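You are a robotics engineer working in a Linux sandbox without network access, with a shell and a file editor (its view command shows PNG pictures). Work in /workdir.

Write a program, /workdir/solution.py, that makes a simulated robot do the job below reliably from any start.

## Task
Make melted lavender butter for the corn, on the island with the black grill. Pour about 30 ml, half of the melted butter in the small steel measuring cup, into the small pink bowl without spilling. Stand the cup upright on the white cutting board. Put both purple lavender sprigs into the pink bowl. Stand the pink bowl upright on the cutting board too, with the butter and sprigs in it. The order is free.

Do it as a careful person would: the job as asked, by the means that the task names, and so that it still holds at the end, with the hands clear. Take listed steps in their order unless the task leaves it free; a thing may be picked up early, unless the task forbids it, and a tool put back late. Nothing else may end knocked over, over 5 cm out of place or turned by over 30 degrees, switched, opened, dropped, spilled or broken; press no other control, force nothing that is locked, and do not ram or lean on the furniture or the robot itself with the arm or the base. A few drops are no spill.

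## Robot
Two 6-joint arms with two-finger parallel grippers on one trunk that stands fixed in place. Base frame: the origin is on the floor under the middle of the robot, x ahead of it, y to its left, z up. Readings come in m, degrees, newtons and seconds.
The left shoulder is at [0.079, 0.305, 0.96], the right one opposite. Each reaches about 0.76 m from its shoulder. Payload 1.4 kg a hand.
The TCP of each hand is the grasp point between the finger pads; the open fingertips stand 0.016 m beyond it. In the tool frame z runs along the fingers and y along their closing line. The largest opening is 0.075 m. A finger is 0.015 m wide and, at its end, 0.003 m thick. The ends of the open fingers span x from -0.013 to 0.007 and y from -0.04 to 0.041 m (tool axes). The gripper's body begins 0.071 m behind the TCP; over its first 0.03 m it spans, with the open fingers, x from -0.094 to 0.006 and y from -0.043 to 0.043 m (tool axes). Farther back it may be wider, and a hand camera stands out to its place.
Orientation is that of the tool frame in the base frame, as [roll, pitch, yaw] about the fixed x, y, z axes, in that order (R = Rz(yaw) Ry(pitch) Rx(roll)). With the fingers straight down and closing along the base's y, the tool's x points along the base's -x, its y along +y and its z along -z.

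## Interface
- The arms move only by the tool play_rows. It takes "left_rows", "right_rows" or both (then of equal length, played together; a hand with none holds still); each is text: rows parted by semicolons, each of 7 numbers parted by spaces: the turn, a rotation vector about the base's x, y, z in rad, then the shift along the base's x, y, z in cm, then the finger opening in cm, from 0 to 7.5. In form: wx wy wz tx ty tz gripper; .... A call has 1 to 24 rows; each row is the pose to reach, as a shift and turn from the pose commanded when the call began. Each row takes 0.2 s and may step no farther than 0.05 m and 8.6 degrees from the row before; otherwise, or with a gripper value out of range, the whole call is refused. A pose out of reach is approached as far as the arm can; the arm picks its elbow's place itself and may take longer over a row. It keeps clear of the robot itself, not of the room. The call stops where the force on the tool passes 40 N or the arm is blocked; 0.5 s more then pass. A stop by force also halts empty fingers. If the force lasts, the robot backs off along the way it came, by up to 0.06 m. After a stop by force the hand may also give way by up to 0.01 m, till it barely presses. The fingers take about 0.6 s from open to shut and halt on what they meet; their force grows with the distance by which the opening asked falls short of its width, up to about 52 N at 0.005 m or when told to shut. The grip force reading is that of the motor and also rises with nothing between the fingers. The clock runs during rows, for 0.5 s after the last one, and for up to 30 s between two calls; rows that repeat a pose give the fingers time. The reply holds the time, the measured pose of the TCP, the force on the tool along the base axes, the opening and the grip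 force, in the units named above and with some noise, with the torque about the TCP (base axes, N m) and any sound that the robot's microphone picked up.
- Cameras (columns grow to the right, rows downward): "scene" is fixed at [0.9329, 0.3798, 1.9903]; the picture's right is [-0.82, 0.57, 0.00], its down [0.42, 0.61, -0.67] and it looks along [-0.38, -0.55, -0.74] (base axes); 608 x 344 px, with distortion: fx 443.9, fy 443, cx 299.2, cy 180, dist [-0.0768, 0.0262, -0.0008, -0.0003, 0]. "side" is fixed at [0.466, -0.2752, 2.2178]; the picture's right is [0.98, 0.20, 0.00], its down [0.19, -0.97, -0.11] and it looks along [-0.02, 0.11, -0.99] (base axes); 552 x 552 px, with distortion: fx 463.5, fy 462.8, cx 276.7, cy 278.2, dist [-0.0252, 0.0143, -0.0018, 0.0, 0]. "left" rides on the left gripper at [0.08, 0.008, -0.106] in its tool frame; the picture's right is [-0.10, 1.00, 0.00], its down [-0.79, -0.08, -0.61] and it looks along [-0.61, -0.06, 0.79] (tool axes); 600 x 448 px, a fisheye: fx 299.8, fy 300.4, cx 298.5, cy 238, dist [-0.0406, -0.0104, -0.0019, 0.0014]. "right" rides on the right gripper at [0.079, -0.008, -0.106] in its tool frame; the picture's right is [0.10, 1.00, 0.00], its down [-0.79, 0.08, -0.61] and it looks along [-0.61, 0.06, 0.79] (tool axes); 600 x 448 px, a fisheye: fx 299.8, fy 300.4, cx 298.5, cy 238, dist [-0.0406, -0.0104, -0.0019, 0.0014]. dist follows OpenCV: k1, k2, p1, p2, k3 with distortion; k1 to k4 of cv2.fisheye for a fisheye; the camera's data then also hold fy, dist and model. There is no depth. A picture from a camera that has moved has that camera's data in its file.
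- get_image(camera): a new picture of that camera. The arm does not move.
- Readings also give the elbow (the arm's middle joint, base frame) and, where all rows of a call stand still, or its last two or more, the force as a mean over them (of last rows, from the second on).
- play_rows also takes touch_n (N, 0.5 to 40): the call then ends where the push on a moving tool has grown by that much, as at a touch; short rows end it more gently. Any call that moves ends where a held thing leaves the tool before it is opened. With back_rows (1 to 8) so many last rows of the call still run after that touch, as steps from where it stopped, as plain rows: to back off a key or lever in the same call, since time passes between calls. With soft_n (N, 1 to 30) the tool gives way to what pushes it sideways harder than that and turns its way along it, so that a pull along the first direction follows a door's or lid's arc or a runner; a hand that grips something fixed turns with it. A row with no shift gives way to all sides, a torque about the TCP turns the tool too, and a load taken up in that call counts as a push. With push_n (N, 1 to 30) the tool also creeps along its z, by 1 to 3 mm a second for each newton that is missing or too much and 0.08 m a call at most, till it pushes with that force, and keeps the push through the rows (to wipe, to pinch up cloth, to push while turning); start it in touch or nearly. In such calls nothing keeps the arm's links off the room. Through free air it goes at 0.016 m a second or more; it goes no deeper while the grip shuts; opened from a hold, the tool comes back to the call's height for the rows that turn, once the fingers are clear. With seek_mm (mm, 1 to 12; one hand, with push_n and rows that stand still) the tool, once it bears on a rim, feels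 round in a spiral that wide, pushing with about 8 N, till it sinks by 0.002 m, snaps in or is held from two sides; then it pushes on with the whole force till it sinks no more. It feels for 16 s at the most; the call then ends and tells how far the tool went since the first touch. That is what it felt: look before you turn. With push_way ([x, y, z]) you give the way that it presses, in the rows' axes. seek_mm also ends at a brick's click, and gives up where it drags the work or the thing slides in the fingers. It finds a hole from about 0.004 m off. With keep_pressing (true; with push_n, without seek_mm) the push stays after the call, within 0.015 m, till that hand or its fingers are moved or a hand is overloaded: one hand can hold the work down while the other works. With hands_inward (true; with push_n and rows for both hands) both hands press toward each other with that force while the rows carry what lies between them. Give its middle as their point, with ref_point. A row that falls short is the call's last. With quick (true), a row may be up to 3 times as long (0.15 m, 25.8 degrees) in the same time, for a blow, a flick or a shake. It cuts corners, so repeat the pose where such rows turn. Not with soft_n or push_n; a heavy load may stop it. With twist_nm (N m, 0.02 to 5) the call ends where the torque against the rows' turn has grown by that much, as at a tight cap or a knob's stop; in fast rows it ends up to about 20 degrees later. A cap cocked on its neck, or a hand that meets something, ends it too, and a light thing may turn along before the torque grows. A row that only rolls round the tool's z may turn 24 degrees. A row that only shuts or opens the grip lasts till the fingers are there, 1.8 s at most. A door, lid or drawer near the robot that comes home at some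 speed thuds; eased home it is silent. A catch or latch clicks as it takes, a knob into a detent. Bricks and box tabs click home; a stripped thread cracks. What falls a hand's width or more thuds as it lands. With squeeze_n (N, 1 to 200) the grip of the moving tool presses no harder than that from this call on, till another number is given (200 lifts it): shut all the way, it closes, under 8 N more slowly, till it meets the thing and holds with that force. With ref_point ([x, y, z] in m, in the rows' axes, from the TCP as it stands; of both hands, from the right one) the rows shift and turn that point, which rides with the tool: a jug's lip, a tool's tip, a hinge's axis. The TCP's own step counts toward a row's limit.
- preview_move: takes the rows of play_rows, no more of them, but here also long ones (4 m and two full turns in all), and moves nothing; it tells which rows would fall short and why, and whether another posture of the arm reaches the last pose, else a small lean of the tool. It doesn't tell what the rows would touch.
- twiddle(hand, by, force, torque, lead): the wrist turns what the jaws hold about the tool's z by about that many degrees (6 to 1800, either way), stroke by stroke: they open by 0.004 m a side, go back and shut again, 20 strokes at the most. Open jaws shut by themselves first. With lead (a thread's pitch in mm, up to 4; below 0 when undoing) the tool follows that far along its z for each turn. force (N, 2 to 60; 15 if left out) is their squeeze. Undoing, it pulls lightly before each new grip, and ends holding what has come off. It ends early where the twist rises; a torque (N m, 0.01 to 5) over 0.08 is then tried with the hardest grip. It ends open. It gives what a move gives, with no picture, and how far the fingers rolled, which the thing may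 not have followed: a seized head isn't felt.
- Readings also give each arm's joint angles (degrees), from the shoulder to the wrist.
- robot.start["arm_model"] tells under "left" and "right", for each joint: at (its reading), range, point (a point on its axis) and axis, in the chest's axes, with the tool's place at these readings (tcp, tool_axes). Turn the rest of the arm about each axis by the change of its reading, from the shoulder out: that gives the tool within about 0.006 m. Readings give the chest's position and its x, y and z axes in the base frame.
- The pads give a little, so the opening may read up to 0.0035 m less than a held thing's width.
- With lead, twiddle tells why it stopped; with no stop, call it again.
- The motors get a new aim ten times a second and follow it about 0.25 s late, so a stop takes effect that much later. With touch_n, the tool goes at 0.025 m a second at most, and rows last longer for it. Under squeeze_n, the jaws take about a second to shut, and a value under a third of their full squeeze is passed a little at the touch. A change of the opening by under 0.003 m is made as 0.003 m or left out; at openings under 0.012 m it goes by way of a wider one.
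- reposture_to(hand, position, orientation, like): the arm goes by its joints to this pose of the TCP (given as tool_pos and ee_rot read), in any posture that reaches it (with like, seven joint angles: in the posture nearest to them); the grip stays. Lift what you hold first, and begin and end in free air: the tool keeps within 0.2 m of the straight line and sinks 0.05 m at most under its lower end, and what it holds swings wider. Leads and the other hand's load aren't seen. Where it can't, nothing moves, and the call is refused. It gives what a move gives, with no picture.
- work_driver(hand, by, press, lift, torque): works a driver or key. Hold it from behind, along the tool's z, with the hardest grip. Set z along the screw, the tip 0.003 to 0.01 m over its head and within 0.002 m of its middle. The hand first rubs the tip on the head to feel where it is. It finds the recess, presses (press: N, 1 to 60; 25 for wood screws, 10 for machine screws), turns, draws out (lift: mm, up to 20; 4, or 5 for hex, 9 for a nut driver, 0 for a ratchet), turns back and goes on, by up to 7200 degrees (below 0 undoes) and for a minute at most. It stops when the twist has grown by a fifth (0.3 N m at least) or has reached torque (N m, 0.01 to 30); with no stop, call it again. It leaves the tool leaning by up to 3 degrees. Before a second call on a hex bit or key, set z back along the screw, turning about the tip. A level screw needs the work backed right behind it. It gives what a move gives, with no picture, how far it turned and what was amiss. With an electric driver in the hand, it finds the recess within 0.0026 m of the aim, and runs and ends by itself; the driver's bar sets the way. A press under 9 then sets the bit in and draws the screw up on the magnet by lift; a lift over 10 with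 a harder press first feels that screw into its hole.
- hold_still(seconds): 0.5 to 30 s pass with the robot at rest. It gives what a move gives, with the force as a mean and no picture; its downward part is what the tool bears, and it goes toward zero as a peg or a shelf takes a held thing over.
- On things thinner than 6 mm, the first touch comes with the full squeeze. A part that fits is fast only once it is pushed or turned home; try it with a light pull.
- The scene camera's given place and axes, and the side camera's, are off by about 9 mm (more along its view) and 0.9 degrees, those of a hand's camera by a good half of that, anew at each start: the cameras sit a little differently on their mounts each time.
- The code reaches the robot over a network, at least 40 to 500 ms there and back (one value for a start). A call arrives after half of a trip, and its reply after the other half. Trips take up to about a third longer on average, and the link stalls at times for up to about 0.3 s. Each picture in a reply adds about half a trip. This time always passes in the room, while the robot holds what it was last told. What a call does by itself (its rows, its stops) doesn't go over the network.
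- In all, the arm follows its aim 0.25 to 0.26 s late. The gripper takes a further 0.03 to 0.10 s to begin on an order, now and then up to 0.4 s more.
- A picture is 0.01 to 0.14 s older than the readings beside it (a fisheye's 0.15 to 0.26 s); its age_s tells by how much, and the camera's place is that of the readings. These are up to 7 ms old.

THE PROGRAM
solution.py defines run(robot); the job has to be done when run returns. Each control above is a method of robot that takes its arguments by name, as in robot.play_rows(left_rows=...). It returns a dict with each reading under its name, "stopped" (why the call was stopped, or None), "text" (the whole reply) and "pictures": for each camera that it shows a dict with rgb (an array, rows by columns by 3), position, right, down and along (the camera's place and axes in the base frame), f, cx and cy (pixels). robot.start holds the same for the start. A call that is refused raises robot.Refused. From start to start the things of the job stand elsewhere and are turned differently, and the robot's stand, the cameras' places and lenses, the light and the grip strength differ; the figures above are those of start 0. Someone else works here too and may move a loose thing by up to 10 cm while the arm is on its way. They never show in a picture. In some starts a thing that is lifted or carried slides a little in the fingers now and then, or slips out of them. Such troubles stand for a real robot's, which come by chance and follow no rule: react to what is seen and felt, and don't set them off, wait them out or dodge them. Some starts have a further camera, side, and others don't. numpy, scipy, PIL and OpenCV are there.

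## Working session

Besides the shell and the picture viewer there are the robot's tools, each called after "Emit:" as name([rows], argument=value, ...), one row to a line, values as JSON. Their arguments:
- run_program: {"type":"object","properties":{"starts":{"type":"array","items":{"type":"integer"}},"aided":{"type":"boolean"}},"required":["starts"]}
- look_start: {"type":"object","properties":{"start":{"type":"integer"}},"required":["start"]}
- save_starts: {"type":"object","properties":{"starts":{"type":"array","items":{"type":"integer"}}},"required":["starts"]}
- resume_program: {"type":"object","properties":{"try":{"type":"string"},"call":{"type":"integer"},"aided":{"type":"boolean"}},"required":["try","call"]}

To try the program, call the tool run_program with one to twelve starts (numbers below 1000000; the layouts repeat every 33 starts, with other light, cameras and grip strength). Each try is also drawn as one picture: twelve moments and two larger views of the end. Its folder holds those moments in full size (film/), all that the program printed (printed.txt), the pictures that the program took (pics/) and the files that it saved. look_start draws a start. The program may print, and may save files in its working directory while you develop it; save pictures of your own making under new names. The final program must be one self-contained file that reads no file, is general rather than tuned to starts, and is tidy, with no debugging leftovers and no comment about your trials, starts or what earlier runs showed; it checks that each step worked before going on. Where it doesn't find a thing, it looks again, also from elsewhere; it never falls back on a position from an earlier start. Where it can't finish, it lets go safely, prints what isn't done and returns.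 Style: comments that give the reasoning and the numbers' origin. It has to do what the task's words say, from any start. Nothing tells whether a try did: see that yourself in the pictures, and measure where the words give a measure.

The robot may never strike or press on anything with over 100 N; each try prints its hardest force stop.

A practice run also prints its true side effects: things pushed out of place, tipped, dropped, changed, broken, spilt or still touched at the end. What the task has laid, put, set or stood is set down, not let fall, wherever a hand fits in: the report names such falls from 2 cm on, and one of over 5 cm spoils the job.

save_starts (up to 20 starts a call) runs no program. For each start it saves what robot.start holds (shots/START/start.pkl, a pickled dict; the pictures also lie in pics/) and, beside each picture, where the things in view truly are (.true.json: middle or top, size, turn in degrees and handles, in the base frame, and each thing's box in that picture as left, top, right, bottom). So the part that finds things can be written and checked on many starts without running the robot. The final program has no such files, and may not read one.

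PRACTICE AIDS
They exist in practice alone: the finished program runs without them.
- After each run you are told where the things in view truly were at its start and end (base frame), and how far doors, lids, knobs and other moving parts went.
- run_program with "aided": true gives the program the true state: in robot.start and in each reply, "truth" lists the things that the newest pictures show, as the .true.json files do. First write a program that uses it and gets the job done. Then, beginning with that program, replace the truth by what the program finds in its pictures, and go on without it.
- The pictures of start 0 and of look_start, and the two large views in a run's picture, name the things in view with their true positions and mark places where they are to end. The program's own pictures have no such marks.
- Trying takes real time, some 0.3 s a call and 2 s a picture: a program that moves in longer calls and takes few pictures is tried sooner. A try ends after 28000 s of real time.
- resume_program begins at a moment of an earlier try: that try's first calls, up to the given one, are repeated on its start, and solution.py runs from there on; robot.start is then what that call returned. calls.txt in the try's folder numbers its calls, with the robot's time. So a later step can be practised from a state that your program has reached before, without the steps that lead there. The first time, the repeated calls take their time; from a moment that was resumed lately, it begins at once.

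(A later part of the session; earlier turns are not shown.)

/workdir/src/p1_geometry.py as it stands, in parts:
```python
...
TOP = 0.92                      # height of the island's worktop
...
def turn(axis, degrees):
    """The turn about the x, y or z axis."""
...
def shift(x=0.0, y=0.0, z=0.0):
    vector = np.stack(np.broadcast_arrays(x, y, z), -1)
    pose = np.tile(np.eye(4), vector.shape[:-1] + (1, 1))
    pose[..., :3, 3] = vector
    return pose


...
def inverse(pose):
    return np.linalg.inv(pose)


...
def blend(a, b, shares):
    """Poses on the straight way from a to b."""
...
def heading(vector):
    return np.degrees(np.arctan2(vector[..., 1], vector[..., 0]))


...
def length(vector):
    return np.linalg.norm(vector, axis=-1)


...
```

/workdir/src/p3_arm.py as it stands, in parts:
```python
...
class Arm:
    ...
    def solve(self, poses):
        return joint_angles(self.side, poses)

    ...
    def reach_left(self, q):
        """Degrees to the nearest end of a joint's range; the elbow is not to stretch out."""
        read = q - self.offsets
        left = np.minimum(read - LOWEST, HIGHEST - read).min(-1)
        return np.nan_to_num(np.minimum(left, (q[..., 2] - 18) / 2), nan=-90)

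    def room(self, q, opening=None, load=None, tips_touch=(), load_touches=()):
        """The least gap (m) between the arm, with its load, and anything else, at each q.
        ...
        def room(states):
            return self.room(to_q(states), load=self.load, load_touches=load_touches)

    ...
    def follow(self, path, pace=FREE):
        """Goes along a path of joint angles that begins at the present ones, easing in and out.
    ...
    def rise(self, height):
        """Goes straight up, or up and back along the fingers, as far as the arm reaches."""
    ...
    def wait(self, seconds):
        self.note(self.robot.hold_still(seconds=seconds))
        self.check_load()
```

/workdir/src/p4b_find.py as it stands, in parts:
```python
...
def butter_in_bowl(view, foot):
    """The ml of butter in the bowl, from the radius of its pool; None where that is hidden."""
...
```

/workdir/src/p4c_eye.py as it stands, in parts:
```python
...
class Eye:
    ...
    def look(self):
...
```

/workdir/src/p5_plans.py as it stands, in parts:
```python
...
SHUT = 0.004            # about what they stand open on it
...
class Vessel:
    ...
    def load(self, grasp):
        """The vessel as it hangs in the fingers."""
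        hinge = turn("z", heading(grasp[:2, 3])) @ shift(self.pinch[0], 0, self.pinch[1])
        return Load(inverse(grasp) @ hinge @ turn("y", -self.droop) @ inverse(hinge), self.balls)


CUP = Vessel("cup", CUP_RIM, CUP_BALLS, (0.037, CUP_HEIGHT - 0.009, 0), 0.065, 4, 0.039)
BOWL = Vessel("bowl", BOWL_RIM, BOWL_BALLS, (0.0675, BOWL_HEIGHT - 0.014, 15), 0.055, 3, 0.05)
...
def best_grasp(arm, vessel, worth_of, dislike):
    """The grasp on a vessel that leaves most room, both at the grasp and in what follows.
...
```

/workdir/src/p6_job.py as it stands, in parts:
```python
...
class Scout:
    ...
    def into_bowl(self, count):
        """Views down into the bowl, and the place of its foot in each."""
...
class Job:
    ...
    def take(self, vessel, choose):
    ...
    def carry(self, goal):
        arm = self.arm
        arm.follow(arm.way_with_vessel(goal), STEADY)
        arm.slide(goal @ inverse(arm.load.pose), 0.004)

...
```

```bash
cd /workdir; sed -n 330,660p src/p6_job.py; cat dev/lib.py dev/build.py dev/mkexp.py
```

```text
    def take(self, vessel, choose):
        arm, world = self.arm, self.world
        grasp = self.come_over(vessel, choose)
        pose = world.at[vessel.name]
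        # The fingertips are just over the rim at 3 cm above the grasp: centre them there.
        arm.slide(pose @ vessel.above(grasp, 0.032), pace=STEADY)
        arm.slide(pose @ grasp, tries=2)
        debug('at grasp', (inverse(pose @ grasp) @ arm.pose)[:3, 3])
        if length((arm.pose - pose @ grasp)[:3, 3]) > 0.008:
            raise Trouble(f"the fingers do not get down on the {vessel.name}'s wall")
        arm.grip(0)
        debug('width', arm.width)
        if not EMPTY < arm.width < 0.011:
            raise Trouble(f"the fingers did not close on the {vessel.name}'s wall")
        self.held, arm.load = (vessel, world.at.pop(vessel.name)), vessel.load(grasp)
        arm.slide(shift(z=CARRY) @ pose @ inverse(arm.load.pose), 0.004, 5)
        debug('lifted', (inverse(pose) @ arm.pose @ arm.load.pose)[:3, 2:].T.ravel(), arm.width)

    def carry(self, goal):
        arm = self.arm
        arm.follow(arm.way_with_vessel(goal), STEADY)
        arm.slide(goal @ inverse(arm.load.pose), 0.004)

    def stand(self, place):
        """Stands the held vessel at a place, lets go of it and takes the hand away."""
        arm, vessel = self.arm, self.held[0]
        self.carry(shift(z=CARRY) @ place)
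        tool = place @ inverse(arm.load.pose)
        arm.slide(shift(z=0.012) @ tool, 0.003, 2)
        if not arm.press(tool[2, 3] - 0.025):
            raise Trouble(f"nothing bears the {vessel.name}")
        debug('stood', (inverse(place) @ arm.pose @ arm.load.pose)[:3, 2:].T.ravel(), arm.width)
        self.release()
        arm.rise(vessel.hover)

    def release(self):
        """Opens the fingers, and notes that a vessel that was in them is now under them."""
        arm = self.arm
        if self.held is not None:
            pose = arm.pose @ arm.load.pose
            self.world.at[self.held[0].name] = (shift(*pose[:2, 3], self.world.footing(pose[:3, 3]))
                                                @ turn("z", heading(pose[:2, 0])))
            if self.held[0] is CUP:
                self.scout.cup_sightings = []
        opening = 0.016 if self.held is None else STRADDLE
        self.held = arm.load = None
        arm.grip(max(opening, arm.opening))

    def place_worth(self, vessel, load, keep_free=None):
        return board_places(self.arm, vessel, load, keep_free)[0].max(initial=-1)

    def stand_on_board(self, keep_free=None):
        arm, vessel = self.arm, self.held[0]
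        worth, places = board_places(arm, vessel, arm.load, keep_free)
        if worth.max(initial=-1) < -0.02:
            raise Trouble(f"there is no place on the board for the {vessel.name}")
        # Of the good places, take one that needs little carrying and turning.
        now = arm.pose @ arm.load.pose
        way = length((places - now)[:, :2, 3]) + 0.002 * angle_between(places, now)
        best = np.argmax(worth - 0.004 * way)
        debug('place', vessel.name, worth[best], places[best][:2, 3], inside_board(places[best][:3, 3], self.world.board))
        self.stand(places[best])
        self.scout.locate(vessel)

    def bowl_grasp(self):
        def dislike(around):
            # A sprig that lies against the wall would come between it and the inner finger.
            return sum(0.006 * (np.abs(wrap(2 * (around - yaw))) < 50) for yaw in self.laid)

        return best_grasp(self.arm, BOWL, lambda load, _: self.place_worth(BOWL, load), dislike)

    def bowl_spots(self):
        """Where on the board the bowl will be best stood, so that the cup can leave it room."""
        if self.on_board(BOWL):
            return None
        cup = self.world.at.pop("cup")
        try:
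            worth, places = board_places(self.arm, BOWL, BOWL.load(self.bowl_grasp()))
            return np.unique(places[worth > worth.max(initial=-1) - 0.004, :2, 3].round(3), axis=0)
        except Trouble:
            return None
        finally:
            self.world.at["cup"] = cup

    def move_bowl(self):
        self.take(BOWL, self.bowl_grasp)
        self.stand_on_board()

    def move_cup(self):
        spots = self.bowl_spots()
        self.take(CUP, lambda: best_grasp(self.arm, CUP,
                                          lambda load, _: self.place_worth(CUP, load, spots),
                                          np.zeros_like))
        self.stand_on_board(spots)

    # -- pouring -----------------------------------------------------------------------------
    def pour(self):
        spots = self.bowl_spots()

        def worth_of(load, needed):
            worth = best_pour(self.eye, load)[0]
            return worth if worth < needed else min(worth, self.place_worth(CUP, load, spots))

        self.take(CUP, lambda: best_grasp(self.arm, CUP, worth_of, np.zeros_like))
        # Above the bowl's rim, the cup is safe wherever someone may have put the bowl.
        self.arm.rise(BOWL_HEIGHT + 0.015 - CARRY)
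        self.meter(*self.aim_cup())
        self.stand_on_board(spots)
        amounts = [ml for view, foot in self.scout.into_bowl(1)
                   if (ml := butter_in_bowl(view, foot)) is not None]
        debug('poured', self.poured, amounts, [butter_depth(*sighting) for sighting in self.scout.cup_sightings])
        self.poured = np.mean(amounts or [self.poured])

    def aim_cup(self):
        """Brings the lip over the bowl as it stands now; gives the pour's spout and heading."""
        for _ in range(3):
            bowl = self.world.at["bowl"]
            worth, spout, towards = best_pour(self.eye, self.arm.load)
            debug('pour', worth, spout, towards)
            if worth < -0.015:
                raise Trouble("the cup cannot be tipped over the bowl as it is held")
            self.carry(pouring_pose(bowl, spout, towards, TILTS[0]))
            if self.scout.spot(BOWL, self.eye.look()) is None:
                self.lost.add(BOWL)
                raise Trouble("the bowl is not under the cup")
            debug('aim', (self.world.at["bowl"] - bowl)[:3, 3])
            if length((self.world.at["bowl"] - bowl)[:2, 3]) < MOVED:
                return spout, towards
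        raise Trouble("the bowl does not stay in its place")

    def meter(self, spout, towards):
        """Tips the cup step by step till the pool in the bowl is as large as it should be."""
        arm, bowl = self.arm, self.world.at["bowl"]
        tilt, before = TILTS[0], self.poured

        def tip(to, pace):
            nonlocal tilt
            cups = pouring_pose(bowl, spout, towards, np.linspace(tilt, to, 12))
            path = arm.solve(cups @ inverse(arm.load.pose))
            tilt = to
            arm.follow(path + np.linspace(1, 0, 12)[:, None] * (arm.q - path[0]), pace)

        try:
            tip(38, (0.005, 1.5))
            while True:
                view = self.eye.look()
                foot = BOWL_RIM.find(view, bowl[:3, 3], 0.13, 0.004, 0.25)
                if foot is None or length(foot[:2] - bowl[:2, 3]) > 2 * MOVED:
                    self.lost.add(BOWL)
                    raise Trouble("the bowl is no longer under the cup")
                measured = butter_in_bowl(view, foot)
                debug('meter', round(tilt, 1), round(float(np.degrees(np.arccos((arm.pose @ arm.load.pose)[2, 2]))), 1), measured, foot - bowl[:3, 3])
                if measured is None:
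                    measured = max(self.poured, before + ML_PER_DEGREE * (tilt - 45 - before / ML_PER_DEGREE))
                flow, self.poured = measured - self.poured, measured
                # Butter runs on for some seconds after each step, and for one while tipping back.
                if self.poured + 0.5 * max(flow, 0) > WANTED - 0.7:
                    break
                if flow < 1:
                    if tilt >= TILTS[-1]:
                        break
                    step = np.clip(0.75 * (WANTED - self.poured) / ML_PER_DEGREE, 1.2, 4)
                    tip(min(tilt + step, TILTS[-1]), (0.005, 1.5))
                    arm.wait(1)
        finally:
            if arm.width > EMPTY:
                tip(TILTS[0], (0.01, 3.5))
        # Let the last drop fall while the lip is still over the bowl.
        arm.wait(2)

    # -- sprigs ------------------------------------------------------------------------------
    def sprig_plan(self):
        """Puts first a sprig that can be taken; gives the grasp, and the pull if it is a rake."""
        sprigs = self.world.sprigs
        for _ in sprigs:
            if (plan := best_sprig_grasp(self.eye, sprigs[0], sprigs[1:])) is not None:
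                return plan[1], None
            sprigs.reverse()
        return best_rake(self.eye, sprigs[0])

    def come_over_sprig(self):
        """Brings the fingers over a sprig as it lies now; gives the plan, or None if there is none."""
        arm, world, scout = self.arm, self.world, self.scout
        for _ in range(4):
            if not world.sprigs and not scout.locate_sprig():
                return None
            grasp, pull = self.sprig_plan()
            planned = world.sprigs[0]
            hover = arm.solve(over_sprig(arm, planned @ grasp))
            arm.opening = SPRIG_OPENING if pull is None else 0
            arm.go(hover)
            view = self.eye.look()
            scout.spot(BOWL, view)
            if not scout.spot_sprigs(view, 0.13):
                debug('not seen from hover')
                if not scout.locate_sprig():
                    return None
                arm.go(hover)
            sprig = world.sprigs[0]
            room = sprig_room(self.eye, sprig, grasp, arm.opening)[0]
            debug('hover sprig', (inverse(planned) @ sprig)[:3, 3], angle_between(planned, sprig), room, 'along skew pitch lean', np.r_[1000 * apply(grasp, [(0, 0, 0.016)])[0, 0], wrap(2 * heading(grasp[:2, 1]) - 180) / 2, -np.degrees(np.arcsin(grasp[2, :2]))].round(), pull)
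            if length((sprig - planned)[:2, 3]) < 2 * MOVED and room > 0:
                return grasp, pull
        raise Trouble("the sprig does not stay in its place")

    def move_sprig(self):
        arm, world = self.arm, self.world
        if (plan := self.come_over_sprig()) is None:
            # One that slipped out of the fingers may have fallen into the bowl.
            if self.count_sprigs() <= len(self.laid):
                raise Trouble("no loose sprig was found")
            self.laid.append(0)
            return
        (grasp, pull), sprig = plan, world.sprigs[0]
        tool = sprig @ grasp
        arm.slide(over_sprig(arm, tool, 0.35), 0.01, 1, STEADY)
        arm.slide(shift(z=0.014) @ tool, 0.0015)
        if not arm.press(tool[2, 3] - 0.012):
            raise Trouble("the fingers do not meet the worktop")
        debug('pressed', (inverse(sprig) @ arm.pose @ inverse(grasp))[:3, 3])
        if pull is not None:
            steps = np.outer(sprig[:3, :3] @ pull, np.linspace(0, 1, 15)[1:])
            arm.play(np.eye(4), shift(*steps), push_n=3, push_way=[0, 0, -1])
            debug('raked', (inverse(sprig) @ arm.pose @ inverse(grasp))[:3, 3])
            arm.rise(SPRIG_HOVER)
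            world.sprigs[0] = sprig @ shift(*pull)
            self.scout.locate_sprig()
            debug('now at', (inverse(sprig) @ world.sprigs[0])[:3, 3], angle_between(sprig, world.sprigs[0]))
            return
        # A leaning hand rests on one fingertip, which lifts as it closes: so press in between.
        arm.grip(0.013, 15)
        arm.press(tool[2, 3] - 0.012)
        arm.grip(0, 15)
        debug('width', arm.width)
        arm.load = held_sprig(grasp)
        arm.check_load()
        arm.rise(SPRIG_HOVER)
        self.lay_sprig()

    def lay_sprig(self):
        arm, world = self.arm, self.world
        for _ in range(3):
            bowl = world.at["bowl"]
            room, tool = best_release(arm, arm.load.pose, self.laid)
            if room < 0:
                raise Trouble("the hand does not get into the bowl")
            hover = arm.solve(shift(z=0.055) @ tool)
            arm.go(hover)
            if self.scout.spot(BOWL, self.eye.look()) is None:
                debug('bowl not seen')
                self.scout.locate(BOWL)
                arm.go(hover)
            moved = (world.at["bowl"] - bowl)[:3, 3]
            debug('over bowl', moved, room, arm.width)
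            if length(moved) < MOVED:
                break
        else:
            raise Trouble("the bowl does not stay in its place")
        arm.slide(shift(*moved + [0, 0, 0.035]) @ tool)
        arm.slide(shift(*moved) @ tool, tries=2)
        self.laid.append(heading((arm.pose @ arm.load.pose)[:2, 0]))
        world.sprigs.pop(0)
        self.release()
        arm.rise(0.06)

    # -- checking and recovering -------------------------------------------------------------
    def count_sprigs(self):
        """How many sprigs the bowl shows."""
        counts = [heads_in_bowl(view, foot) for view, foot in self.scout.into_bowl(2)]
        debug('heads', counts)
        return round(max(counts, default=0))

    def inspect(self):
        """Looks at everything once more; what is amiss then counts as not done."""
        world, scout = self.world, self.scout
        middle = (world.at["bowl"] + world.at["cup"])[:2, 3] / 2
        scout.find_board_again(scout.tour(scout.surround(middle, 0.2, 0), (0.3, 0.55), 2))
        scout.locate(CUP)
        scout.locate(BOWL)
        # One head may hide the other, so a sprig counts as missing only if it is found outside.
        if len(self.laid) > max(self.count_sprigs(), 1) and scout.locate_sprig():
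            self.laid.pop()
        debug('inspect', world.board, {k: (v[:3, 3], inside_board(v[:3, 3], world.board).round(3)) for k, v in world.at.items()})

    def attempt(self, action, *arguments):
        """Does one thing of a recovery, whose other things have to follow in any case."""
        try:
            action(*arguments)
        except self.troubles as trouble:
            print(f"While recovering: {trouble}.")
            debug('TROUBLE in recovery', trouble)

    def recover(self):
        """Stands down what the hand still holds, takes the hand up, and looks what has moved."""
        arm = self.arm
        lost, self.lost = self.lost, set()
        if self.held is not None:
            vessel, origin = self.held
            lost.add(vessel)
            # Low over its old place, the cup has only just been lifted, and goes straight back.
            near = length((arm.pose @ arm.load.pose - origin)[:2, 3]) < 0.03
            ways = (lambda: self.stand(origin), self.stand_on_board)
            for way in ways if near else ways[::-1]:
                if self.held is not None and arm.width > EMPTY:
                    self.attempt(way)
        if arm.load is not None and arm.width > EMPTY:
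            self.attempt(arm.press, TOP)
        self.attempt(self.release)
        self.attempt(arm.rise, max(TOP + 0.13 - arm.pose[2, 3], 0.02))
        for vessel in lost:
            self.attempt(self.scout.locate, vessel)


def run(robot):
    job = Job(robot)
    try:
        job.prepare()
    except job.troubles as trouble:
        print(f"Cannot begin: {trouble}.")
    else:
        job.work()
    for name in job.left_to_do().values():
        print(f"Not done: {name}.")
import glob,os,sys,json,pickle,time
ROOT='/workdir'
def debug(*a): print(*a)
for _f in sorted(glob.glob(ROOT+'/src/p*.py')):
    exec(compile(open(_f).read(),_f,'exec'))
np.set_printoptions(precision=4,suppress=True,linewidth=170)
def truth_of(s):
    th={}
    for f in glob.glob(f'{ROOT}/shots/{s}/pics/*.true.json'):
        for t in json.load(open(f))['things']: th[(t['name'],tuple(t.get('centre',t.get('top'))))]=t
    return list(th.values())
def world_of(truth):
    g=lambda n:[t for t in truth if t['name']==n]
    w=World(); B=np.array(g('cutting board')[0].get('top',g('cutting board')[0].get('centre')))[:2]
    w.board=np.r_[B,-0.5]; w.grill=np.r_[B+[-0.174,0.53],0]; w.edge=B[0]-0.42
    w.posts=[np.r_[B+[-0.191,-0.207],0.03,1.045],np.r_[B+[-0.1,-0.34],0.055,1.045]]
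    c=g('measuring cup')[0]; w.cup=w.at['cup']=shift(*c['centre'][:2],c['foot_top_z'][0])@turn('z',c['yaw'])@shift(-0.0435); w.unsure=False
    b=g('small bowl')[0]; w.bowl=w.at['bowl']=shift(*b['centre'][:2],b['foot_top_z'][0])
    w.sprigs=[shift(*t['centre'])@turn('z',t['yaw']) for t in g('lavender sprig')]
    return w
def load_view(run,k):
    import glob
    f=glob.glob(f'{ROOT}/runs/*{run}/my_v{k:03d}.pkl'); d=pickle.load(open(sorted(f)[-1],'rb'))
    v=View.__new__(View); v.__dict__.update(d); v.image=cv2.imdecode(d['image'],1).astype(np.float32)
    v.clear=np.unpackbits(d['clear'])[:v.image.shape[0]*v.image.shape[1]].reshape(v.image.shape[:2]); return v
def draw(v,extra=()):
    im=np.ascontiguousarray(v.image[...,::-1].astype(np.uint8))
    def pts(P,c):
        for p in v.pixels(P): cv2.circle(im,tuple(np.round(p).astype(int)),1,c,-1)
    if 'bowl' in v.at: pts(apply(v.at['bowl'],ring(BOWL_RADIUS,BOWL_HEIGHT,24)),(255,0,255))
    if 'cup' in v.at: pts(apply(v.at['cup'],np.r_[ring(CUP_INSIDE,CUP_HEIGHT,16),[(x,0,0.05) for x in (0.06,0.09,0.126)]]),(255,0,0))
    for s in v.sprigs: pts(apply(s,SPRIG_BALLS[[0,3,6],:3]),(0,0,255))
    for P in extra: pts(P,(0,255,0))
    return im
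def show(run,ks,out='/tmp/show.png',cols=3,scale=0.75):
    ims=[]
    for k in ks:
        im=draw(load_view(run,k)); cv2.putText(im,f'{run} v{k}',(5,20),0,0.6,(255,255,255),2); ims.append(cv2.resize(im,None,fx=scale,fy=scale,interpolation=cv2.INTER_AREA))
    while len(ims)%cols: ims.append(0*ims[0])
    cv2.imwrite(out,np.vstack([np.hstack(ims[i:i+cols]) for i in range(0,len(ims),cols)]))
"""python3 dev/build.py [final]: joins src/ into solution.py; the practice build keeps the debug lines."""
import glob,sys,re
text=''.join(open(f).read() for f in sorted(glob.glob('/workdir/src/p*.py')))
if 'final' in sys.argv:
    text=''.join(l for l in text.splitlines(True) if not l.lstrip().startswith('debug('))
else:
    text+='''

import time as _time, pickle as _pickle
np.set_printoptions(precision=4,suppress=True,linewidth=250,legacy='1.25')
_T=[0,_time.process_time()]; _V=[]
def debug(*a): print(f'[{_T[0]:.0f}s cpu {_time.process_time()-_T[1]:.0f} v{len(_V)}]',*[round(float(x),4) if isinstance(x,float) else x for x in a],file=open('log.txt','a'))
_note=Arm.note
def _n(self,reply): _note(self,reply); _T[0]=reply['t']
Arm.note=_n
_look=Eye.look
def _l(self):
    v=_look(self); c=copy.copy(v); c.image=v.image.astype(np.uint8); d=dict(c.__dict__,width=self.arm.width,tool=self.arm.pose,load=None if self.arm.load is None else self.arm.load.pose,at=dict(self.arm.world.at),sprigs=list(self.arm.world.sprigs),board=self.arm.world.board,grill=self.arm.world.grill,mount=self.mount,offsets=self.arm.offsets,side=self.arm.side,posts=self.arm.world.posts)
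    d['image']=cv2.imencode('.png',c.image)[1]; d['clear']=np.packbits(v.clear); _pickle.dump(d,open(f'my_v{len(_V):03d}.pkl','wb')); _V.append(0); return v
Eye.look=_l
'''
open('/workdir/solution.py','w').write(text)
"""python3 dev/mkexp.py run view body.py: solution.py = sources + a job set up as at that saved view + body (defines exp(job))."""
import sys,subprocess
from lib import *
v=load_view(sys.argv[1],int(sys.argv[2]))
subprocess.run(['python3',ROOT+'/dev/build.py'])
L=lambda a:'np.array('+repr(np.asarray(a).tolist())+')'
s=f'''
def run(robot):
    robot.start['pictures']={{n:robot.get_image(camera=n)['pictures'][n] for n in ['{'right' if v.side==1 else 'left'}']}}
    job=Job(robot); w=job.world; w.unsure=False
    w.board,w.grill,w.posts,w.sprigs={L(v.board)},{L(v.grill)},list({L(v.posts)}),list({L(v.sprigs)})
    w.at={{{','.join(f'"{k}":{L(p)}' for k,p in v.at.items())}}}
    job.arm=Arm(robot,'{'right' if v.side==1 else 'left'}',w); job.arm.offsets={L(v.offsets)}
    job.eye=Eye(robot,job.arm); job.eye.mount={L(v.mount)}; job.eye.white={L(v.white)}; job.scout=Scout(job.eye)
    exp(job)
'''
open(ROOT+'/solution.py','a').write(s+open(sys.argv[3]).read())
```

```bash
cd /workdir; for s in 101 115 125 117; do echo == $s; cut -c1-230 runs/017_start$s/log.txt | grep -v "hover sprig\|pressed\|at grasp\|lifted" | head -60; done
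```

```text
== 101
[45s cpu 24 v7] calib 0.2553 True [ 0.0723 -0.1481  0.1898 -0.1695 -1.8796 -3.1075] [ 0.0007 -0.0028  0.0034  0.0589  0.279  -0.1396] True 14
[67s cpu 45 v9] depths 0.021 [0.019  0.021  0.0215 0.021  0.0205]
[67s cpu 45 v9] world [ 0.72    0.4899 -1.    ] [0.56   1.0279 0.    ] [array([0.52  , 0.2819, 0.032 , 1.045 ]), array([0.624 , 0.1539, 0.065 , 1.045 ])] {'bowl': (array([0.4896, 0.7044, 0.9199]), 0.0), 'cup': (array([0.415 , 0.52
[67s cpu 45 v9] STEP pour
[96s cpu 48 v10] hover cup [ 0.0005  0.0018 -0.0038] -90.0 0.0093
[105s cpu 48 v10] width 0.007
[111s cpu 48 v10] pour 0.0197 90 120
[119s cpu 50 v11] aim [0.01   0.0046 0.    ]
[124s cpu 50 v12] meter 38 37.8 0.0 [-0.0044 -0.004   0.0026]
[129s cpu 50 v13] meter 42.0 42.3 0.0 [-0.0033 -0.0045  0.0015]
[133s cpu 51 v14] meter 46.0 45.9 2.7693 [-0.0038 -0.0042  0.0018]
[135s cpu 51 v15] meter 46.0 45.9 4.1972 [-0.0039 -0.0043  0.0018]
[137s cpu 51 v16] meter 46.0 45.9 4.061 [-0.0038 -0.0044  0.0018]
[141s cpu 52 v17] meter 50.0 50.1 16.9505 [-0.004  -0.0041  0.0019]
[143s cpu 52 v18] meter 50.0 50.1 16.4204 [-0.004  -0.0042  0.0019]
[148s cpu 52 v19] meter 54.0 54.1 24.3363 [-0.0041 -0.0041  0.0019]
[149s cpu 53 v20] meter 54.0 54.1 25.3491 [-0.0038 -0.0044  0.0022]
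[151s cpu 53 v21] meter 54.0 54.1 26.5225 [-0.0042 -0.0042  0.0018]
[152s cpu 53 v22] meter 54.0 54.1 26.5664 [-0.0039 -0.0042  0.0018]
[156s cpu 54 v23] meter 55.2 55.0 31.639 [-0.004  -0.0045  0.0026]
[163s cpu 54 v23] place cup 0.0144 [0.6461 0.5512] 0.075
[174s cpu 56 v23] stood [ 0.0064 -0.001   1.     -0.0011 -0.0009  0.0028] 0.0062
[192s cpu 59 v26] poured 31.639 [37.52738955343053] [0.014000000000000009, 0.014000000000000009]
[192s cpu 59 v26] STEP move_sprig
[213s cpu 61 v27] width 0.007
[220s cpu 61 v28] over bowl [ 0.007  -0.0041  0.    ] 0.018 0.007
[234s cpu 61 v28] STEP move_sprig
[268s cpu 69 v31] raked [ 0.0247 -0.0356  0.0047]
[274s cpu 71 v32] now at [ 0.0156 -0.0503  0.    ] 8.0
[274s cpu 71 v32] STEP move_sprig
[301s cpu 72 v33] width 0.0067
[309s cpu 73 v34] over bowl [-0.0009  0.0047  0.0002] 0.018 0.0067
[317s cpu 73 v34] STEP move_bowl
[320s cpu 74 v35] hover bowl [0.0028 0.0029 0.    ] 165.0 0.013
[327s cpu 74 v35] width 0.0062
[332s cpu 74 v35] place bowl 0.022 [0.6584 0.401 ] 0.09
[351s cpu 79 v35] stood [-0.0199 -0.0142  0.9997  0.0032  0.0011  0.0025] 0.0042
[358s cpu 80 v36] STEP inspect
[396s cpu 86 v42] heads [0.9, 1.1375]
[503s cpu 118 v54] inspect [0.72   0.4859 0.    ] {'cup': (array([0.6468, 0.546 , 0.927 ]), 0.077), 'bowl': (array([0.6748, 0.4014, 0.9226]), 0.105)}
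== 115
[41s cpu 20 v7] calib 0.1606 True [ 0.0273 -0.327   0.555   1.9074  0.6771 -2.4209] [-0.0008 -0.0021 -0.003   0.2148  0.7246  0.1245] True 14
[63s cpu 44 v9] depths 0.0205 [0.021  0.0205 0.0205 0.02   0.021  0.0215 0.019  0.0195]
[63s cpu 44 v9] world [ 0.71   -0.6053  0.    ] [ 0.54   -0.0673  0.    ] [array([ 0.526 , -0.8133,  0.032 ,  1.045 ]), array([ 0.614 , -0.9573,  0.065 ,  1.045 ])] {'bowl': (array([ 0.4769, -0.3916,  0.9186]), 0.0), 'cup': (array
[63s cpu 44 v9] STEP pour
[92s cpu 47 v10] hover cup [ 0.0007 -0.0057 -0.0005] -105.0 0.0093
[99s cpu 47 v10] width 0.0072
[105s cpu 47 v10] pour 0.0197 75 60
[111s cpu 48 v11] aim [ 0.0019 -0.0013 -0.0009]
[116s cpu 49 v12] meter 38 38.1 0.0 [-0.0001 -0.0004 -0.001 ]
[121s cpu 49 v13] meter 42.0 42.3 0.0 [-0.0002 -0.0004 -0.0016]
[125s cpu 50 v14] meter 46.0 45.7 None [ 0.     -0.     -0.0011]
[127s cpu 50 v15] meter 46.0 45.7 3.2603 [-0.0001 -0.0001 -0.001 ]
[132s cpu 50 v16] meter 50.0 49.7 16.769 [-0.0001  0.0003 -0.0016]
[134s cpu 51 v17] meter 50.0 49.7 16.8749 [ 0.      0.0003 -0.0017]
[138s cpu 51 v18] meter 54.0 54.0 14.5925 [-0.0002  0.     -0.0014]
[143s cpu 51 v19] meter 58.0 58.3 18.439 [-0.0003 -0.0002 -0.0015]
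[145s cpu 52 v20] meter 58.0 58.3 33.1703 [-0.0004 -0.0003 -0.0013]
[151s cpu 52 v20] place cup 0.0142 [ 0.635  -0.5753] 0.075
[165s cpu 56 v20] stood [-0.0206  0.0035  0.9998  0.0032 -0.      0.0081] 0.0061
[183s cpu 60 v23] poured 33.1703 [46.80362288946744] [None, 0.014000000000000009]
[183s cpu 60 v23] STEP move_sprig
[208s cpu 65 v24] width 0.004
[213s cpu 65 v25] over bowl [ 0.0004 -0.0034 -0.0001] 0.018 0.004
[222s cpu 65 v25] STEP move_sprig
[227s cpu 67 v26] not seen from hover
[245s cpu 69 v27] raked [0.0017 0.0208 0.0019]
[251s cpu 72 v28] now at [0.0062 0.0233 0.    ] 4.0
[251s cpu 72 v28] STEP move_sprig
[256s cpu 73 v29] not seen from hover
[285s cpu 80 v31] width 0.0068
[291s cpu 81 v32] over bowl [ 0.0006 -0.0013  0.0011] 0.0171 0.0068
[300s cpu 81 v32] STEP move_bowl
[303s cpu 82 v33] hover bowl [-0.0011  0.0026  0.0014] -105.0 0.0148
[311s cpu 82 v33] width 0.005
[315s cpu 82 v33] place bowl 0.016 [ 0.635  -0.4253] 0.075
[328s cpu 82 v33] stood [-0.0144 -0.0109  0.9998  0.001  -0.0002  0.0012] 0.005
[334s cpu 83 v34] STEP inspect
[376s cpu 90 v40] heads [0.8666666666666667, 1.0333333333333334]
[508s cpu 132 v52] inspect [ 0.71   -0.6013 -1.    ] {'cup': (array([ 0.6377, -0.5752,  0.927 ]), 0.077), 'bowl': (array([ 0.6403, -0.4283,  0.9264]), 0.077)}
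== 125
[47s cpu 21 v7] calib 0.2142 True [ 0.0374 -0.1342  0.467   3.1755  0.378  -1.8288] [-0.0038  0.0036  0.0034 -0.1873  0.7104  0.0336] True 14
[70s cpu 44 v9] depths 0.0215 [0.021  0.0215 0.022  0.022  0.021 ]
[70s cpu 44 v9] world [ 0.754  -0.1535 -1.    ] [0.578  0.3884 4.    ] [array([ 0.554 , -0.3695,  0.032 ,  1.045 ]), array([ 0.674 , -0.4976,  0.065 ,  1.045 ])] {'bowl': (array([0.5199, 0.0605, 0.9208]), 0.0), 'cup': (array([ 0.4
[70s cpu 44 v9] STEP pour
[97s cpu 46 v10] hover cup [ 0.0011 -0.0018 -0.0016] 105.0 0.0093
[107s cpu 46 v10] width 0.0073
[111s cpu 46 v10] pour 0.0197 -75 -75
[120s cpu 48 v11] aim [0.0129 0.0015 0.0009]
[120s cpu 48 v11] pour 0.0197 -75 -60
[124s cpu 48 v12] aim [-0.0019  0.0004  0.    ]
[128s cpu 49 v13] meter 38 37.7 0.0 [-0.0053 -0.0008  0.0029]
[133s cpu 49 v14] meter 42.0 42.0 0.0 [-0.0048 -0.0003  0.0029]
[138s cpu 49 v15] meter 46.0 46.1 None [-0.0053 -0.0008  0.0024]
[140s cpu 50 v16] meter 46.0 46.1 2.7288 [-0.0054 -0.001   0.0025]
[144s cpu 50 v17] meter 50.0 49.9 13.9845 [-0.0056 -0.001   0.0027]
[146s cpu 50 v18] meter 50.0 50.0 15.8993 [-0.0057 -0.0008  0.0025]
[148s cpu 51 v19] meter 50.0 50.0 16.4642 [-0.0056 -0.0004  0.0024]
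[152s cpu 51 v20] meter 54.0 54.2 26.597 [-0.0054 -0.001   0.0024]
[158s cpu 51 v20] place cup 0.0146 [ 0.6759 -0.3322] 0.075
[178s cpu 55 v20] stood [-0.0115 -0.0054  0.9999  0.0021  0.002   0.0034] 0.0067
[200s cpu 60 v24] poured 26.597 [31.50332485156092] [0.01550000000000001, 0.01500000000000001]
[200s cpu 60 v24] STEP move_sprig
[218s cpu 63 v25] raked [0.0164 0.0363 0.0028]
[225s cpu 65 v26] now at [0.0212 0.0497 0.    ] 8.0
[225s cpu 65 v26] STEP move_sprig
[245s cpu 66 v27] width 0.0042
[251s cpu 67 v28] over bowl [-0.0026  0.0077  0.    ] 0.0169 0.0042
[259s cpu 67 v28] STEP move_sprig
[297s cpu 75 v31] width 0.0055
[306s cpu 76 v32] over bowl [-0.0011 -0.0027  0.    ] 0.018 0.0055
[318s cpu 76 v32] STEP move_bowl
[322s cpu 77 v33] hover bowl [-0.0029  0.0044  0.    ] 165.0 0.013
[330s cpu 77 v33] width 0.0055
[338s cpu 77 v33] place bowl 0.0211 [ 0.6935 -0.1825] 0.09
[351s cpu 77 v33] stood [-0.0196 -0.0106  0.9998  0.0025  0.0014  0.0005] 0.0055
[360s cpu 79 v34] STEP inspect
[397s cpu 87 v40] heads [0.8833333333333333, 0.8666666666666667]
[513s cpu 126 v52] inspect [ 0.75   -0.1535  0.    ] {'cup': (array([ 0.6771, -0.3272,  0.927 ]), 0.077), 'bowl': (array([ 0.7016, -0.1866,  0.9231]), 0.102)}
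== 117
[44s cpu 21 v7] calib 0.2384 True [-0.0155  0.3841  0.0048  2.4843  0.7582 -0.4826] [-0.0012 -0.0018  0.004   0.2143  0.2876 -0.0583] True 14
[66s cpu 43 v9] depths 0.0203 [0.019  0.0215 0.0215 0.0195 0.021  0.0195]
[66s cpu 43 v9] world [0.71   0.5025 0.    ] [0.538  1.0425 4.    ] [array([0.638 , 0.1505, 0.065 , 1.045 ])] {'bowl': (array([0.4757, 0.7134, 0.9217]), 0.0), 'cup': (array([0.4421, 0.4947, 0.923 ]), 84.0)} [(array([0.335 , 0.6817
[66s cpu 43 v9] STEP pour
[94s cpu 45 v10] hover cup [ 0.0013 -0.0007 -0.0037] 30.0 0.0093
[102s cpu 45 v10] width 0.0073
[108s cpu 45 v10] pour 0.0213 -150 -60
[115s cpu 46 v11] aim [ 0.0045  0.0057 -0.0003]
[120s cpu 47 v12] meter 38 37.7 0.0 [ 0.0043 -0.      0.0003]
[126s cpu 47 v13] meter 42.0 42.0 0.0 [ 0.002  -0.0021  0.0002]
[131s cpu 48 v14] meter 46.0 45.8 None [ 0.0019 -0.0022  0.0007]
[133s cpu 48 v15] meter 46.0 45.8 None [ 0.0017 -0.002   0.0011]
[138s cpu 48 v16] meter 50.0 50.1 16.1271 [ 0.0016 -0.0021  0.0002]
[140s cpu 49 v17] meter 50.0 50.2 17.9604 [ 0.0018 -0.0018  0.0011]
[142s cpu 49 v18] meter 50.0 50.2 3.2329 [ 0.0041  0.0002 -0.0001]
[147s cpu 50 v19] meter 54.0 53.8 26.3674 [ 0.0015 -0.002   0.001 ]
[153s cpu 50 v19] place cup 0.0207 [0.65   0.5325] 0.09
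[173s cpu 54 v19] stood [-0.0147  0.0359  0.9992  0.0019 -0.0058  0.0074] 0.0057
[191s cpu 57 v22] poured 26.3674 [32.979945227465656] [0.01500000000000001, 0.013500000000000009]
[191s cpu 57 v22] STEP move_sprig
[212s cpu 58 v23] width 0.0059
[220s cpu 58 v24] over bowl [0.0044 0.0022 0.0003] 0.0167 0.0059
[233s cpu 58 v24] STEP move_sprig
[256s cpu 63 v25] raked [-0.0191  0.0423  0.0023]
[263s cpu 66 v26] now at [-0.0111  0.0494  0.    ] 12.0
[263s cpu 66 v26] STEP move_sprig
[284s cpu 67 v27] width 0.0051
[291s cpu 69 v28] over bowl [ 0.0027  0.0006 -0.0004] 0.018 0.0051
[307s cpu 69 v28] STEP move_bowl
[312s cpu 70 v29] hover bowl [ 0.     -0.0009 -0.001 ] -90.0 0.0139
[322s cpu 70 v29] width 0.0073
[327s cpu 70 v29] place bowl 0.022 [0.65   0.3825] 0.09
[342s cpu 71 v29] stood [-0.0089 -0.0053  0.9999  0.0019  0.0009 -0.0072] 0.0065
[348s cpu 72 v30] STEP inspect
[391s cpu 80 v36] heads [1.2166666666666666, 1.2166666666666666]
[493s cpu 112 v46] inspect [0.706  0.5065 0.    ] {'cup': (array([0.6572, 0.5355, 0.927 ]), 0.101), 'bowl': (array([0.6594, 0.3834, 0.921 ]), 0.103)}
[493s cpu 112 v46] STEP move_sprig
[504s cpu 115 v47] not seen from hover
[687s cpu 168 v68] heads [1.1708333333333334, 1.1958333333333333]
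[687s cpu 168 v68] TROUBLE no loose sprig was found
[690s cpu 168 v68] STEP move_sprig
[842s cpu 213 v82] heads [1.1666666666666667, 1.2083333333333333]
[842s cpu 213 v82] TROUBLE no loose sprig was found
[844s cpu 213 v82] STEP move_sprig
[884s cpu 220 v87] not seen from hover
[1028s cpu 247 v108] heads [1.1416666666666666, 1.3125]
[1028s cpu 247 v108] TROUBLE no loose sprig was found
[1031s cpu 247 v108] STEP move_sprig
[1157s cpu 267 v122] heads [1.2666666666666666, 1.1208333333333333]
[1157s cpu 267 v122] TROUBLE no loose sprig was found
[1160s cpu 267 v122] STEP move_sprig
[1274s cpu 283 v136] heads [1.3791666666666667, 1.2666666666666666]
[1274s cpu 283 v136] TROUBLE no loose sprig was found
[1277s cpu 283 v136] STEP inspect
[1318s cpu 288 v142] heads [1.3041666666666667, 1.2375]
[1318s cpu 288 v142] inspect [0.71   0.5025 0.    ] {'cup': (array([0.6563, 0.5335, 0.927 ]), 0.096), 'bowl': (array([0.6615, 0.3834, 0.9212]), 0.101)}
```

```bash
cd /workdir; for s in 101 115 125; do echo == $s; grep -n "get_image" runs/017_start$s/calls.txt | sed -n 20,28p | cut -c1-120; done; head -5 runs/017_start125/calls.txt | cut -c1-200; ls runs/017_start125 | head -20; cat shots/0/pics/*side*.true.json | head -60
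```

```text
== 101
67:67 143.0 s get_image
71:71 147.7 s get_image
73:73 149.2 s get_image
75:75 150.8 s get_image
77:77 152.4 s get_image
81:81 156.6 s get_image
93:93 183.0 s get_image
96:96 187.7 s get_image
99:99 192.6 s get_image
== 115
70:70 144.8 s get_image
81:81 171.8 s get_image
84:84 177.6 s get_image
87:87 182.8 s get_image
90:90 189.6 s get_image
103:103 213.6 s get_image
111:111 227.1 s get_image
114:114 231.2 s get_image
126:126 251.3 s get_image
== 125
73:73 152.2 s get_image
87:87 184.5 s get_image
90:90 189.8 s get_image
93:93 194.1 s get_image
96:96 200.2 s get_image
99:99 204.7 s get_image
110:110 225.2 s get_image
113:113 230.3 s get_image
125:125 251.0 s get_image
1 9.6 s play_rows
2 14.9 s play_rows
3 16.0 s hold_still
4 16.1 s get_image
5 20.3 s play_rows
calls.txt
film
film.png
log.txt
my_v000.pkl
my_v001.pkl
my_v002.pkl
my_v003.pkl
my_v004.pkl
my_v005.pkl
my_v006.pkl
my_v007.pkl
my_v008.pkl
my_v009.pkl
my_v010.pkl
my_v011.pkl
my_v012.pkl
my_v013.pkl
my_v014.pkl
my_v015.pkl
{"time_s": 0.0, "things": [{"name": "measuring cup", "centre": [0.478, -0.483, 0.946], "size": [0.165, 0.078, 0.052], "yaw": -86.0, "tilt": 0, "foot_top_z": [0.92, 0.972], "handles": [[0.481, -0.532, 0.97]], "box": [253, 372, 283, 435]}, {"name": "small bowl", "centre": [0.484, -0.192, 0.957], "size": [0.145, 0.141, 0.074], "yaw": 90.0, "tilt": 0, "foot_top_z": [0.92, 0.994], "box": [263, 269, 317, 324]}, {"name": "cutting board", "top": [0.716, -0.402, 0.924], "size": [0.46, 0.26], "yaw": 90.0}, {"name": "lavender sprig", "centre": [0.32, -0.194, 0.924], "size": [0.114, 0.008, 0.009], "yaw": 44.0, "tilt": 0, "foot_top_z": [0.92, 0.929], "box": [214, 276, 248, 299]}, {"name": "pink bowl", "top": [0.484, -0.192, 0.927], "size": [0.051, 0.051], "yaw": 90.0}, {"name": "lavender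 sprig", "centre": [0.38, -0.239, 0.924], "size": [0.114, 0.008, 0.009], "yaw": -85.0, "tilt": 0, "foot_top_z": [0.92, 0.929], "box": [246, 287, 252, 326]}, {"name": "teaspoon", "centre": [0.325, -0.333, 0.928], "size": [0.147, 0.028, 0.016], "yaw": -83.0, "tilt": 1, "foot_top_z": [0.919, 0.936], "box": [219, 310, 230, 363]}, {"name": "electric grill cord", "centre": [0.449, 0.534, 0.93], "corners": [[0.399, 0.721, 0.949], [0.482, 0.306, 0.955], [0.482, 0.306, 0.955], [0.401, 0.722, 0.971]], "top_z": 0.985, "box": [317, -2, 332, 110]}, {"name": "corn cob", "centre": [0.428, 0.098, 1.077], "size": [0.242, 0.056, 0.056], "yaw": -90.0, "tilt": 2, "foot_top_z": [1.045, 1.108], "box": [276, 132, 308, 224]}, {"name": "jar cap", "centre": [0.525, -0.609, 1.032], "size": [0.046, 0.044, 0.027], "yaw": 117.0, "tilt": 0, "foot_top_z": [1.018, 1.045], "box": [264, 451, 284, 473]}, {"name": "lavender jar", "centre": [0.525, -0.609, 0.976], "size": [0.041, 0.041, 0.112], "yaw": 117.0, "tilt": 0, "foot_top_z": [0.92, 1.032], "box": [265, 442, 284, 460]}, {"name": "dish towel", "centre": [0.449, -0.704, 0.938], "corners": [[0.362, -0.656, 0.925], [0.371, -0.748, 0.953], [0.539, -0.757, 0.934], [0.537, -0.652, 0.936]], "top_z": 0.96, "own_corners": [[0.524, -0.667, 0.934], [0.523, -0.738, 0.927], [0.542, -0.737, 0.939], [0.554, -0.69, 0.926]], "lies_open": 0.2, "box": [205, 456, 280, 511]}, {"name": "corn cob", "centre": [0.504, 0.126, 1.076], "size": [0.25, 0.054, 0.054], "yaw": 90.0, "tilt": 2, "foot_top_z": [1.045, 1.107], "box": [305, 128, 336, 221]}, {"name": "chicken thigh", "centre": [0.603, 0.218, 1.066], "corners": [[0.58, 0.184, 1.06], [0.615, 0.18, 1.061], [0.623, 0.245, 1.078], [0.589, 0.251, 1.06]], "top_z": 1.086, "box": [352, 133, 378, 164]}, {"name": "grill plate", "centre":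 [0.542, 0.128, 1.048], "size": [0.36, 0.462, 0.016], "yaw": 90.0, "tilt": 0, "foot_top_z": [1.04, 1.056], "box": [245, 109, 426, 251]}, {"name": "electric grill plug", "centre": [0.4, 0.733, 1.015], "size": [0.036, 0.04, 0.043], "yaw": 0.0, "tilt": 90, "foot_top_z": [0.995, 1.035]}]}
```

```bash
cd /workdir/dev; cat > /tmp/dump_bowl.py <<'EOF'

def dump(job, vessel):
    arm, w = job.arm, job.world
    w.edge = w.board[0] - 0.42
    job.take(vessel, (lambda: best_grasp(arm, vessel, lambda load, _: 1, np.zeros_like)))
    arm.rise(0.08)
    now = arm.pose @ arm.load.pose
    best = (-1, None)
    for dx in (-0.1, -0.05, 0):
      for dy in (-0.1, 0, 0.1):
        for yaw in range(-90, 91, 30):
          for ax in range(0, 360, 30):
            base = shift(now[0, 3] + dx, now[1, 3] + dy, TOP + 0.17) @ turn('z', heading(now[:2, 0]) + yaw)
            poses = base @ shift(z=0.04) @ turn('z', ax) @ turn('y', np.linspace(0, 105, 12)) @ turn('z', -ax) @ shift(z=-0.04)
            q = arm.solve(poses @ inverse(arm.load.pose))
            if not np.isfinite(q).all() or np.abs(np.diff(q, axis=0)).max() > 30: continue
            r = min(arm.room(q, load=arm.load).min(), 0.03) - 0.00001 * abs(yaw)
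            if vessel is CUP:
                r -= 0.2 * max(0.2 - length(poses[-1][:2, 3] - w.at['bowl'][:2, 3]), 0)
            if r > best[0]: best = (r, poses)
    print('room', best[0])
    job.carry(best[1][0])
    path = arm.solve(best[1] @ inverse(arm.load.pose))
    arm.follow(path + np.linspace(1, 0, 12)[:, None] * (arm.q - path[0]), (0.01, 3))
    arm.wait(15)
    job.eye.look()

def exp(job):
    for view, foot in job.scout.into_bowl(5):
        print('pool', butter_in_bowl(view, foot))
    dump(job, BOWL)
EOF
python3 mkexp.py 017_start125 23 /tmp/dump_bowl.py; sed -n 94,98p ../runs/017_start125/calls.txt
```

```text
94 198.9 s play_rows
95 200.0 s hold_still
96 200.2 s get_image
97 203.5 s play_rows
98 204.6 s hold_still
```

Emit:
resume_program(try="017_start125", call=96)

```text
start 125: the program crashed; ended at 257 s after 34 calls; force stops 0; side effects: pink bowl is still touched; picture: runs/018_start125/film.png
truly, at the start (base frame, m): measuring cup middle [0.492, -0.152, 0.946], turned -57.0 degrees; small bowl middle [0.534, 0.058, 0.957], turned 90.0 degrees; cutting board top [0.766, -0.152, 0.924], turned 90.0 degrees; lavender sprig middle [0.453, 0.165, 0.924], turned 179.0 degrees; pink bowl top [0.534, 0.058, 0.927], turned 90.0 degrees; lavender sprig middle [0.39, 0.076, 0.924], turned -7.0 degrees; corn cob middle [0.478, 0.348, 1.077], turned -90.0 degrees; corn cob middle [0.554, 0.376, 1.076], turned 90.0 degrees; dish towel middle [0.499, -0.454, 0.938], its own corners [[0.574, -0.417, 0.934], [0.573, -0.488, 0.927], [0.592, -0.487, 0.939], [0.604, -0.44, 0.926]], 20% lying open; grill plate middle [0.592, 0.378, 1.048], turned 90.0 degrees; electric grill middle [0.592, 0.378, 0.98], turned 90.0 degrees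; chicken drumstick middle [0.629, 0.296, 1.066]; jar cap middle [0.575, -0.359, 1.032], turned 117.0 degrees; lavender jar middle [0.575, -0.359, 0.976], turned 117.0 degrees; teaspoon middle [0.375, -0.083, 0.928], turned -83.0 degrees; chicken thigh middle [0.653, 0.468, 1.066]
truly, at the end (base frame, m): measuring cup middle [0.73, -0.343, 0.95], turned -20.0 degrees; small bowl middle [0.505, -0.01, 1.135], turned 72.0 degrees; cutting board top [0.766, -0.152, 0.924], turned 90.0 degrees; lavender sprig middle [0.453, 0.165, 0.924], turned 179.0 degrees; pink bowl top [0.513, -0.011, 1.106], turned 72.0 degrees; lavender sprig middle [0.39, 0.076, 0.924], turned -7.0 degrees; teaspoon middle [0.375, -0.083, 0.928], turned -83.0 degrees; chicken drumstick middle [0.629, 0.296, 1.066]; corn cob middle [0.478, 0.348, 1.077], turned -90.0 degrees; corn cob middle [0.554, 0.376, 1.076], turned 90.0 degrees; jar cap middle [0.575, -0.359, 1.032], turned 117.0 degrees; chicken thigh middle [0.702, 0.291, 1.065]; grill plate middle [0.592, 0.378, 1.048], turned 90.0 degrees; lavender jar middle [0.575, -0.359, 0.976], turned 117.0 degrees; cutting board middle [0.766, -0.152, 0.922], turned 89.0 degrees; electric grill middle [0.592, 0.378, 0.98], turned 90.0 degrees
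pool 30.9661439706046
pool 30.651348344410422
pool 31.95527455668513
pool 31.48749699741778
pool 31.555300643392872
room -0.0714996198674227
Traceback (most recent call last):
  File "solution.py", line 2067, in run
    exp(job)
    ~~~^^^^^
  File "solution.py", line 2098, in exp
    dump(job, BOWL)
    ~~~~^^^^^^^^^^^
  File "solution.py", line 2089, in dump
    job.carry(best[1][0])
    ~~~~~~~~~^^^^^^^^^^^^
  File "solution.py", line 1742, in carry
    arm.follow(arm.way_with_vessel(goal), STEADY)
    ~~~~~~~~~~^^^^^^^^^^^^^^^^^^^^^^^^^^^^^^^^^^^
  File "solution.py", line 491, in follow
    self.play(start, rows)
    ~~~~~~~~~^^^^^^^^^^^^^
  File "solution.py", line 460, in play
    raise Trouble("a pose was out of the arm's reach")
<run_path>.Trouble: a pose was out of the arm's reach
```

```bash
cd /workdir/dev; cat > /tmp/dump_fn.py <<'EOF'

def dump_plan(job, vessel, load, near, count=3000):
    arm, w = job.arm, job.world
    rnd = np.random.default_rng(1)
    dx, dy, z, yaw, ax = rnd.uniform((-0.15, -0.2, 0.14, -180, -180), (0.05, 0.2, 0.25, 180, 180), (count, 5)).T
    base = shift(near[0] + dx, near[1] + dy, TOP + z) @ turn('z', yaw)
    poses = (base @ shift(z=0.04) @ turn('z', ax))[:, None] @ turn('y', np.linspace(0, 100, 9)) @ (turn('z', -ax) @ shift(z=-0.04))[:, None]
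    q = arm.solve(poses @ inverse(load.pose))
    ok = np.isfinite(q).all((1, 2)) & (arm.reach_left(q).min(1) > 3) & (np.abs(np.diff(q, axis=1)).max((1, 2)) < 35) & (base[:, 0, 3] > w.edge + 0.08)
    if not ok.any(): return -1, None
    poses, q = poses[ok], q[ok]
    r = np.minimum(arm.room(q, SHUT, load).min(1), 0.03)
    if vessel is CUP:
        r -= 0.2 * np.maximum(0.2 - length(poses[:, -1, :2, 3] - w.at['bowl'][:2, 3]), 0)
    if arm.load is not None: r -= 0.00005 * np.abs(q[:, 0] - arm.q).max(1)
    return r.max(), poses[np.argmax(r)]

def dump(job, vessel):
    arm, w = job.arm, job.world
    w.edge = w.board[0] - 0.42
    near = w.at[vessel.name][:2, 3]
    job.take(vessel, (lambda: best_grasp(arm, vessel, lambda load, _: dump_plan(job, vessel, load, near)[0], np.zeros_like)))
    arm.rise(0.08)
    r, poses = dump_plan(job, vessel, arm.load, near, 20000)
    print('room', r)
    job.carry(poses[0])
    poses = np.concatenate([blend(a, b, np.linspace(0, 1, 4)[:-1]) for a, b in zip(poses, poses[1:])] + [poses[-1:]])
    path = arm.solve(poses @ inverse(arm.load.pose))
    arm.follow(path + np.linspace(1, 0, len(path))[:, None] * (arm.q - path[0]), (0.01, 3))
    arm.wait(15)
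    job.eye.look()
EOF
cat /tmp/dump_fn.py > /tmp/dump_bowl.py; cat >> /tmp/dump_bowl.py <<'EOF'

def exp(job):
    dump(job, BOWL)
EOF
python3 mkexp.py 017_start125 23 /tmp/dump_bowl.py
```

```text
(no output)
```

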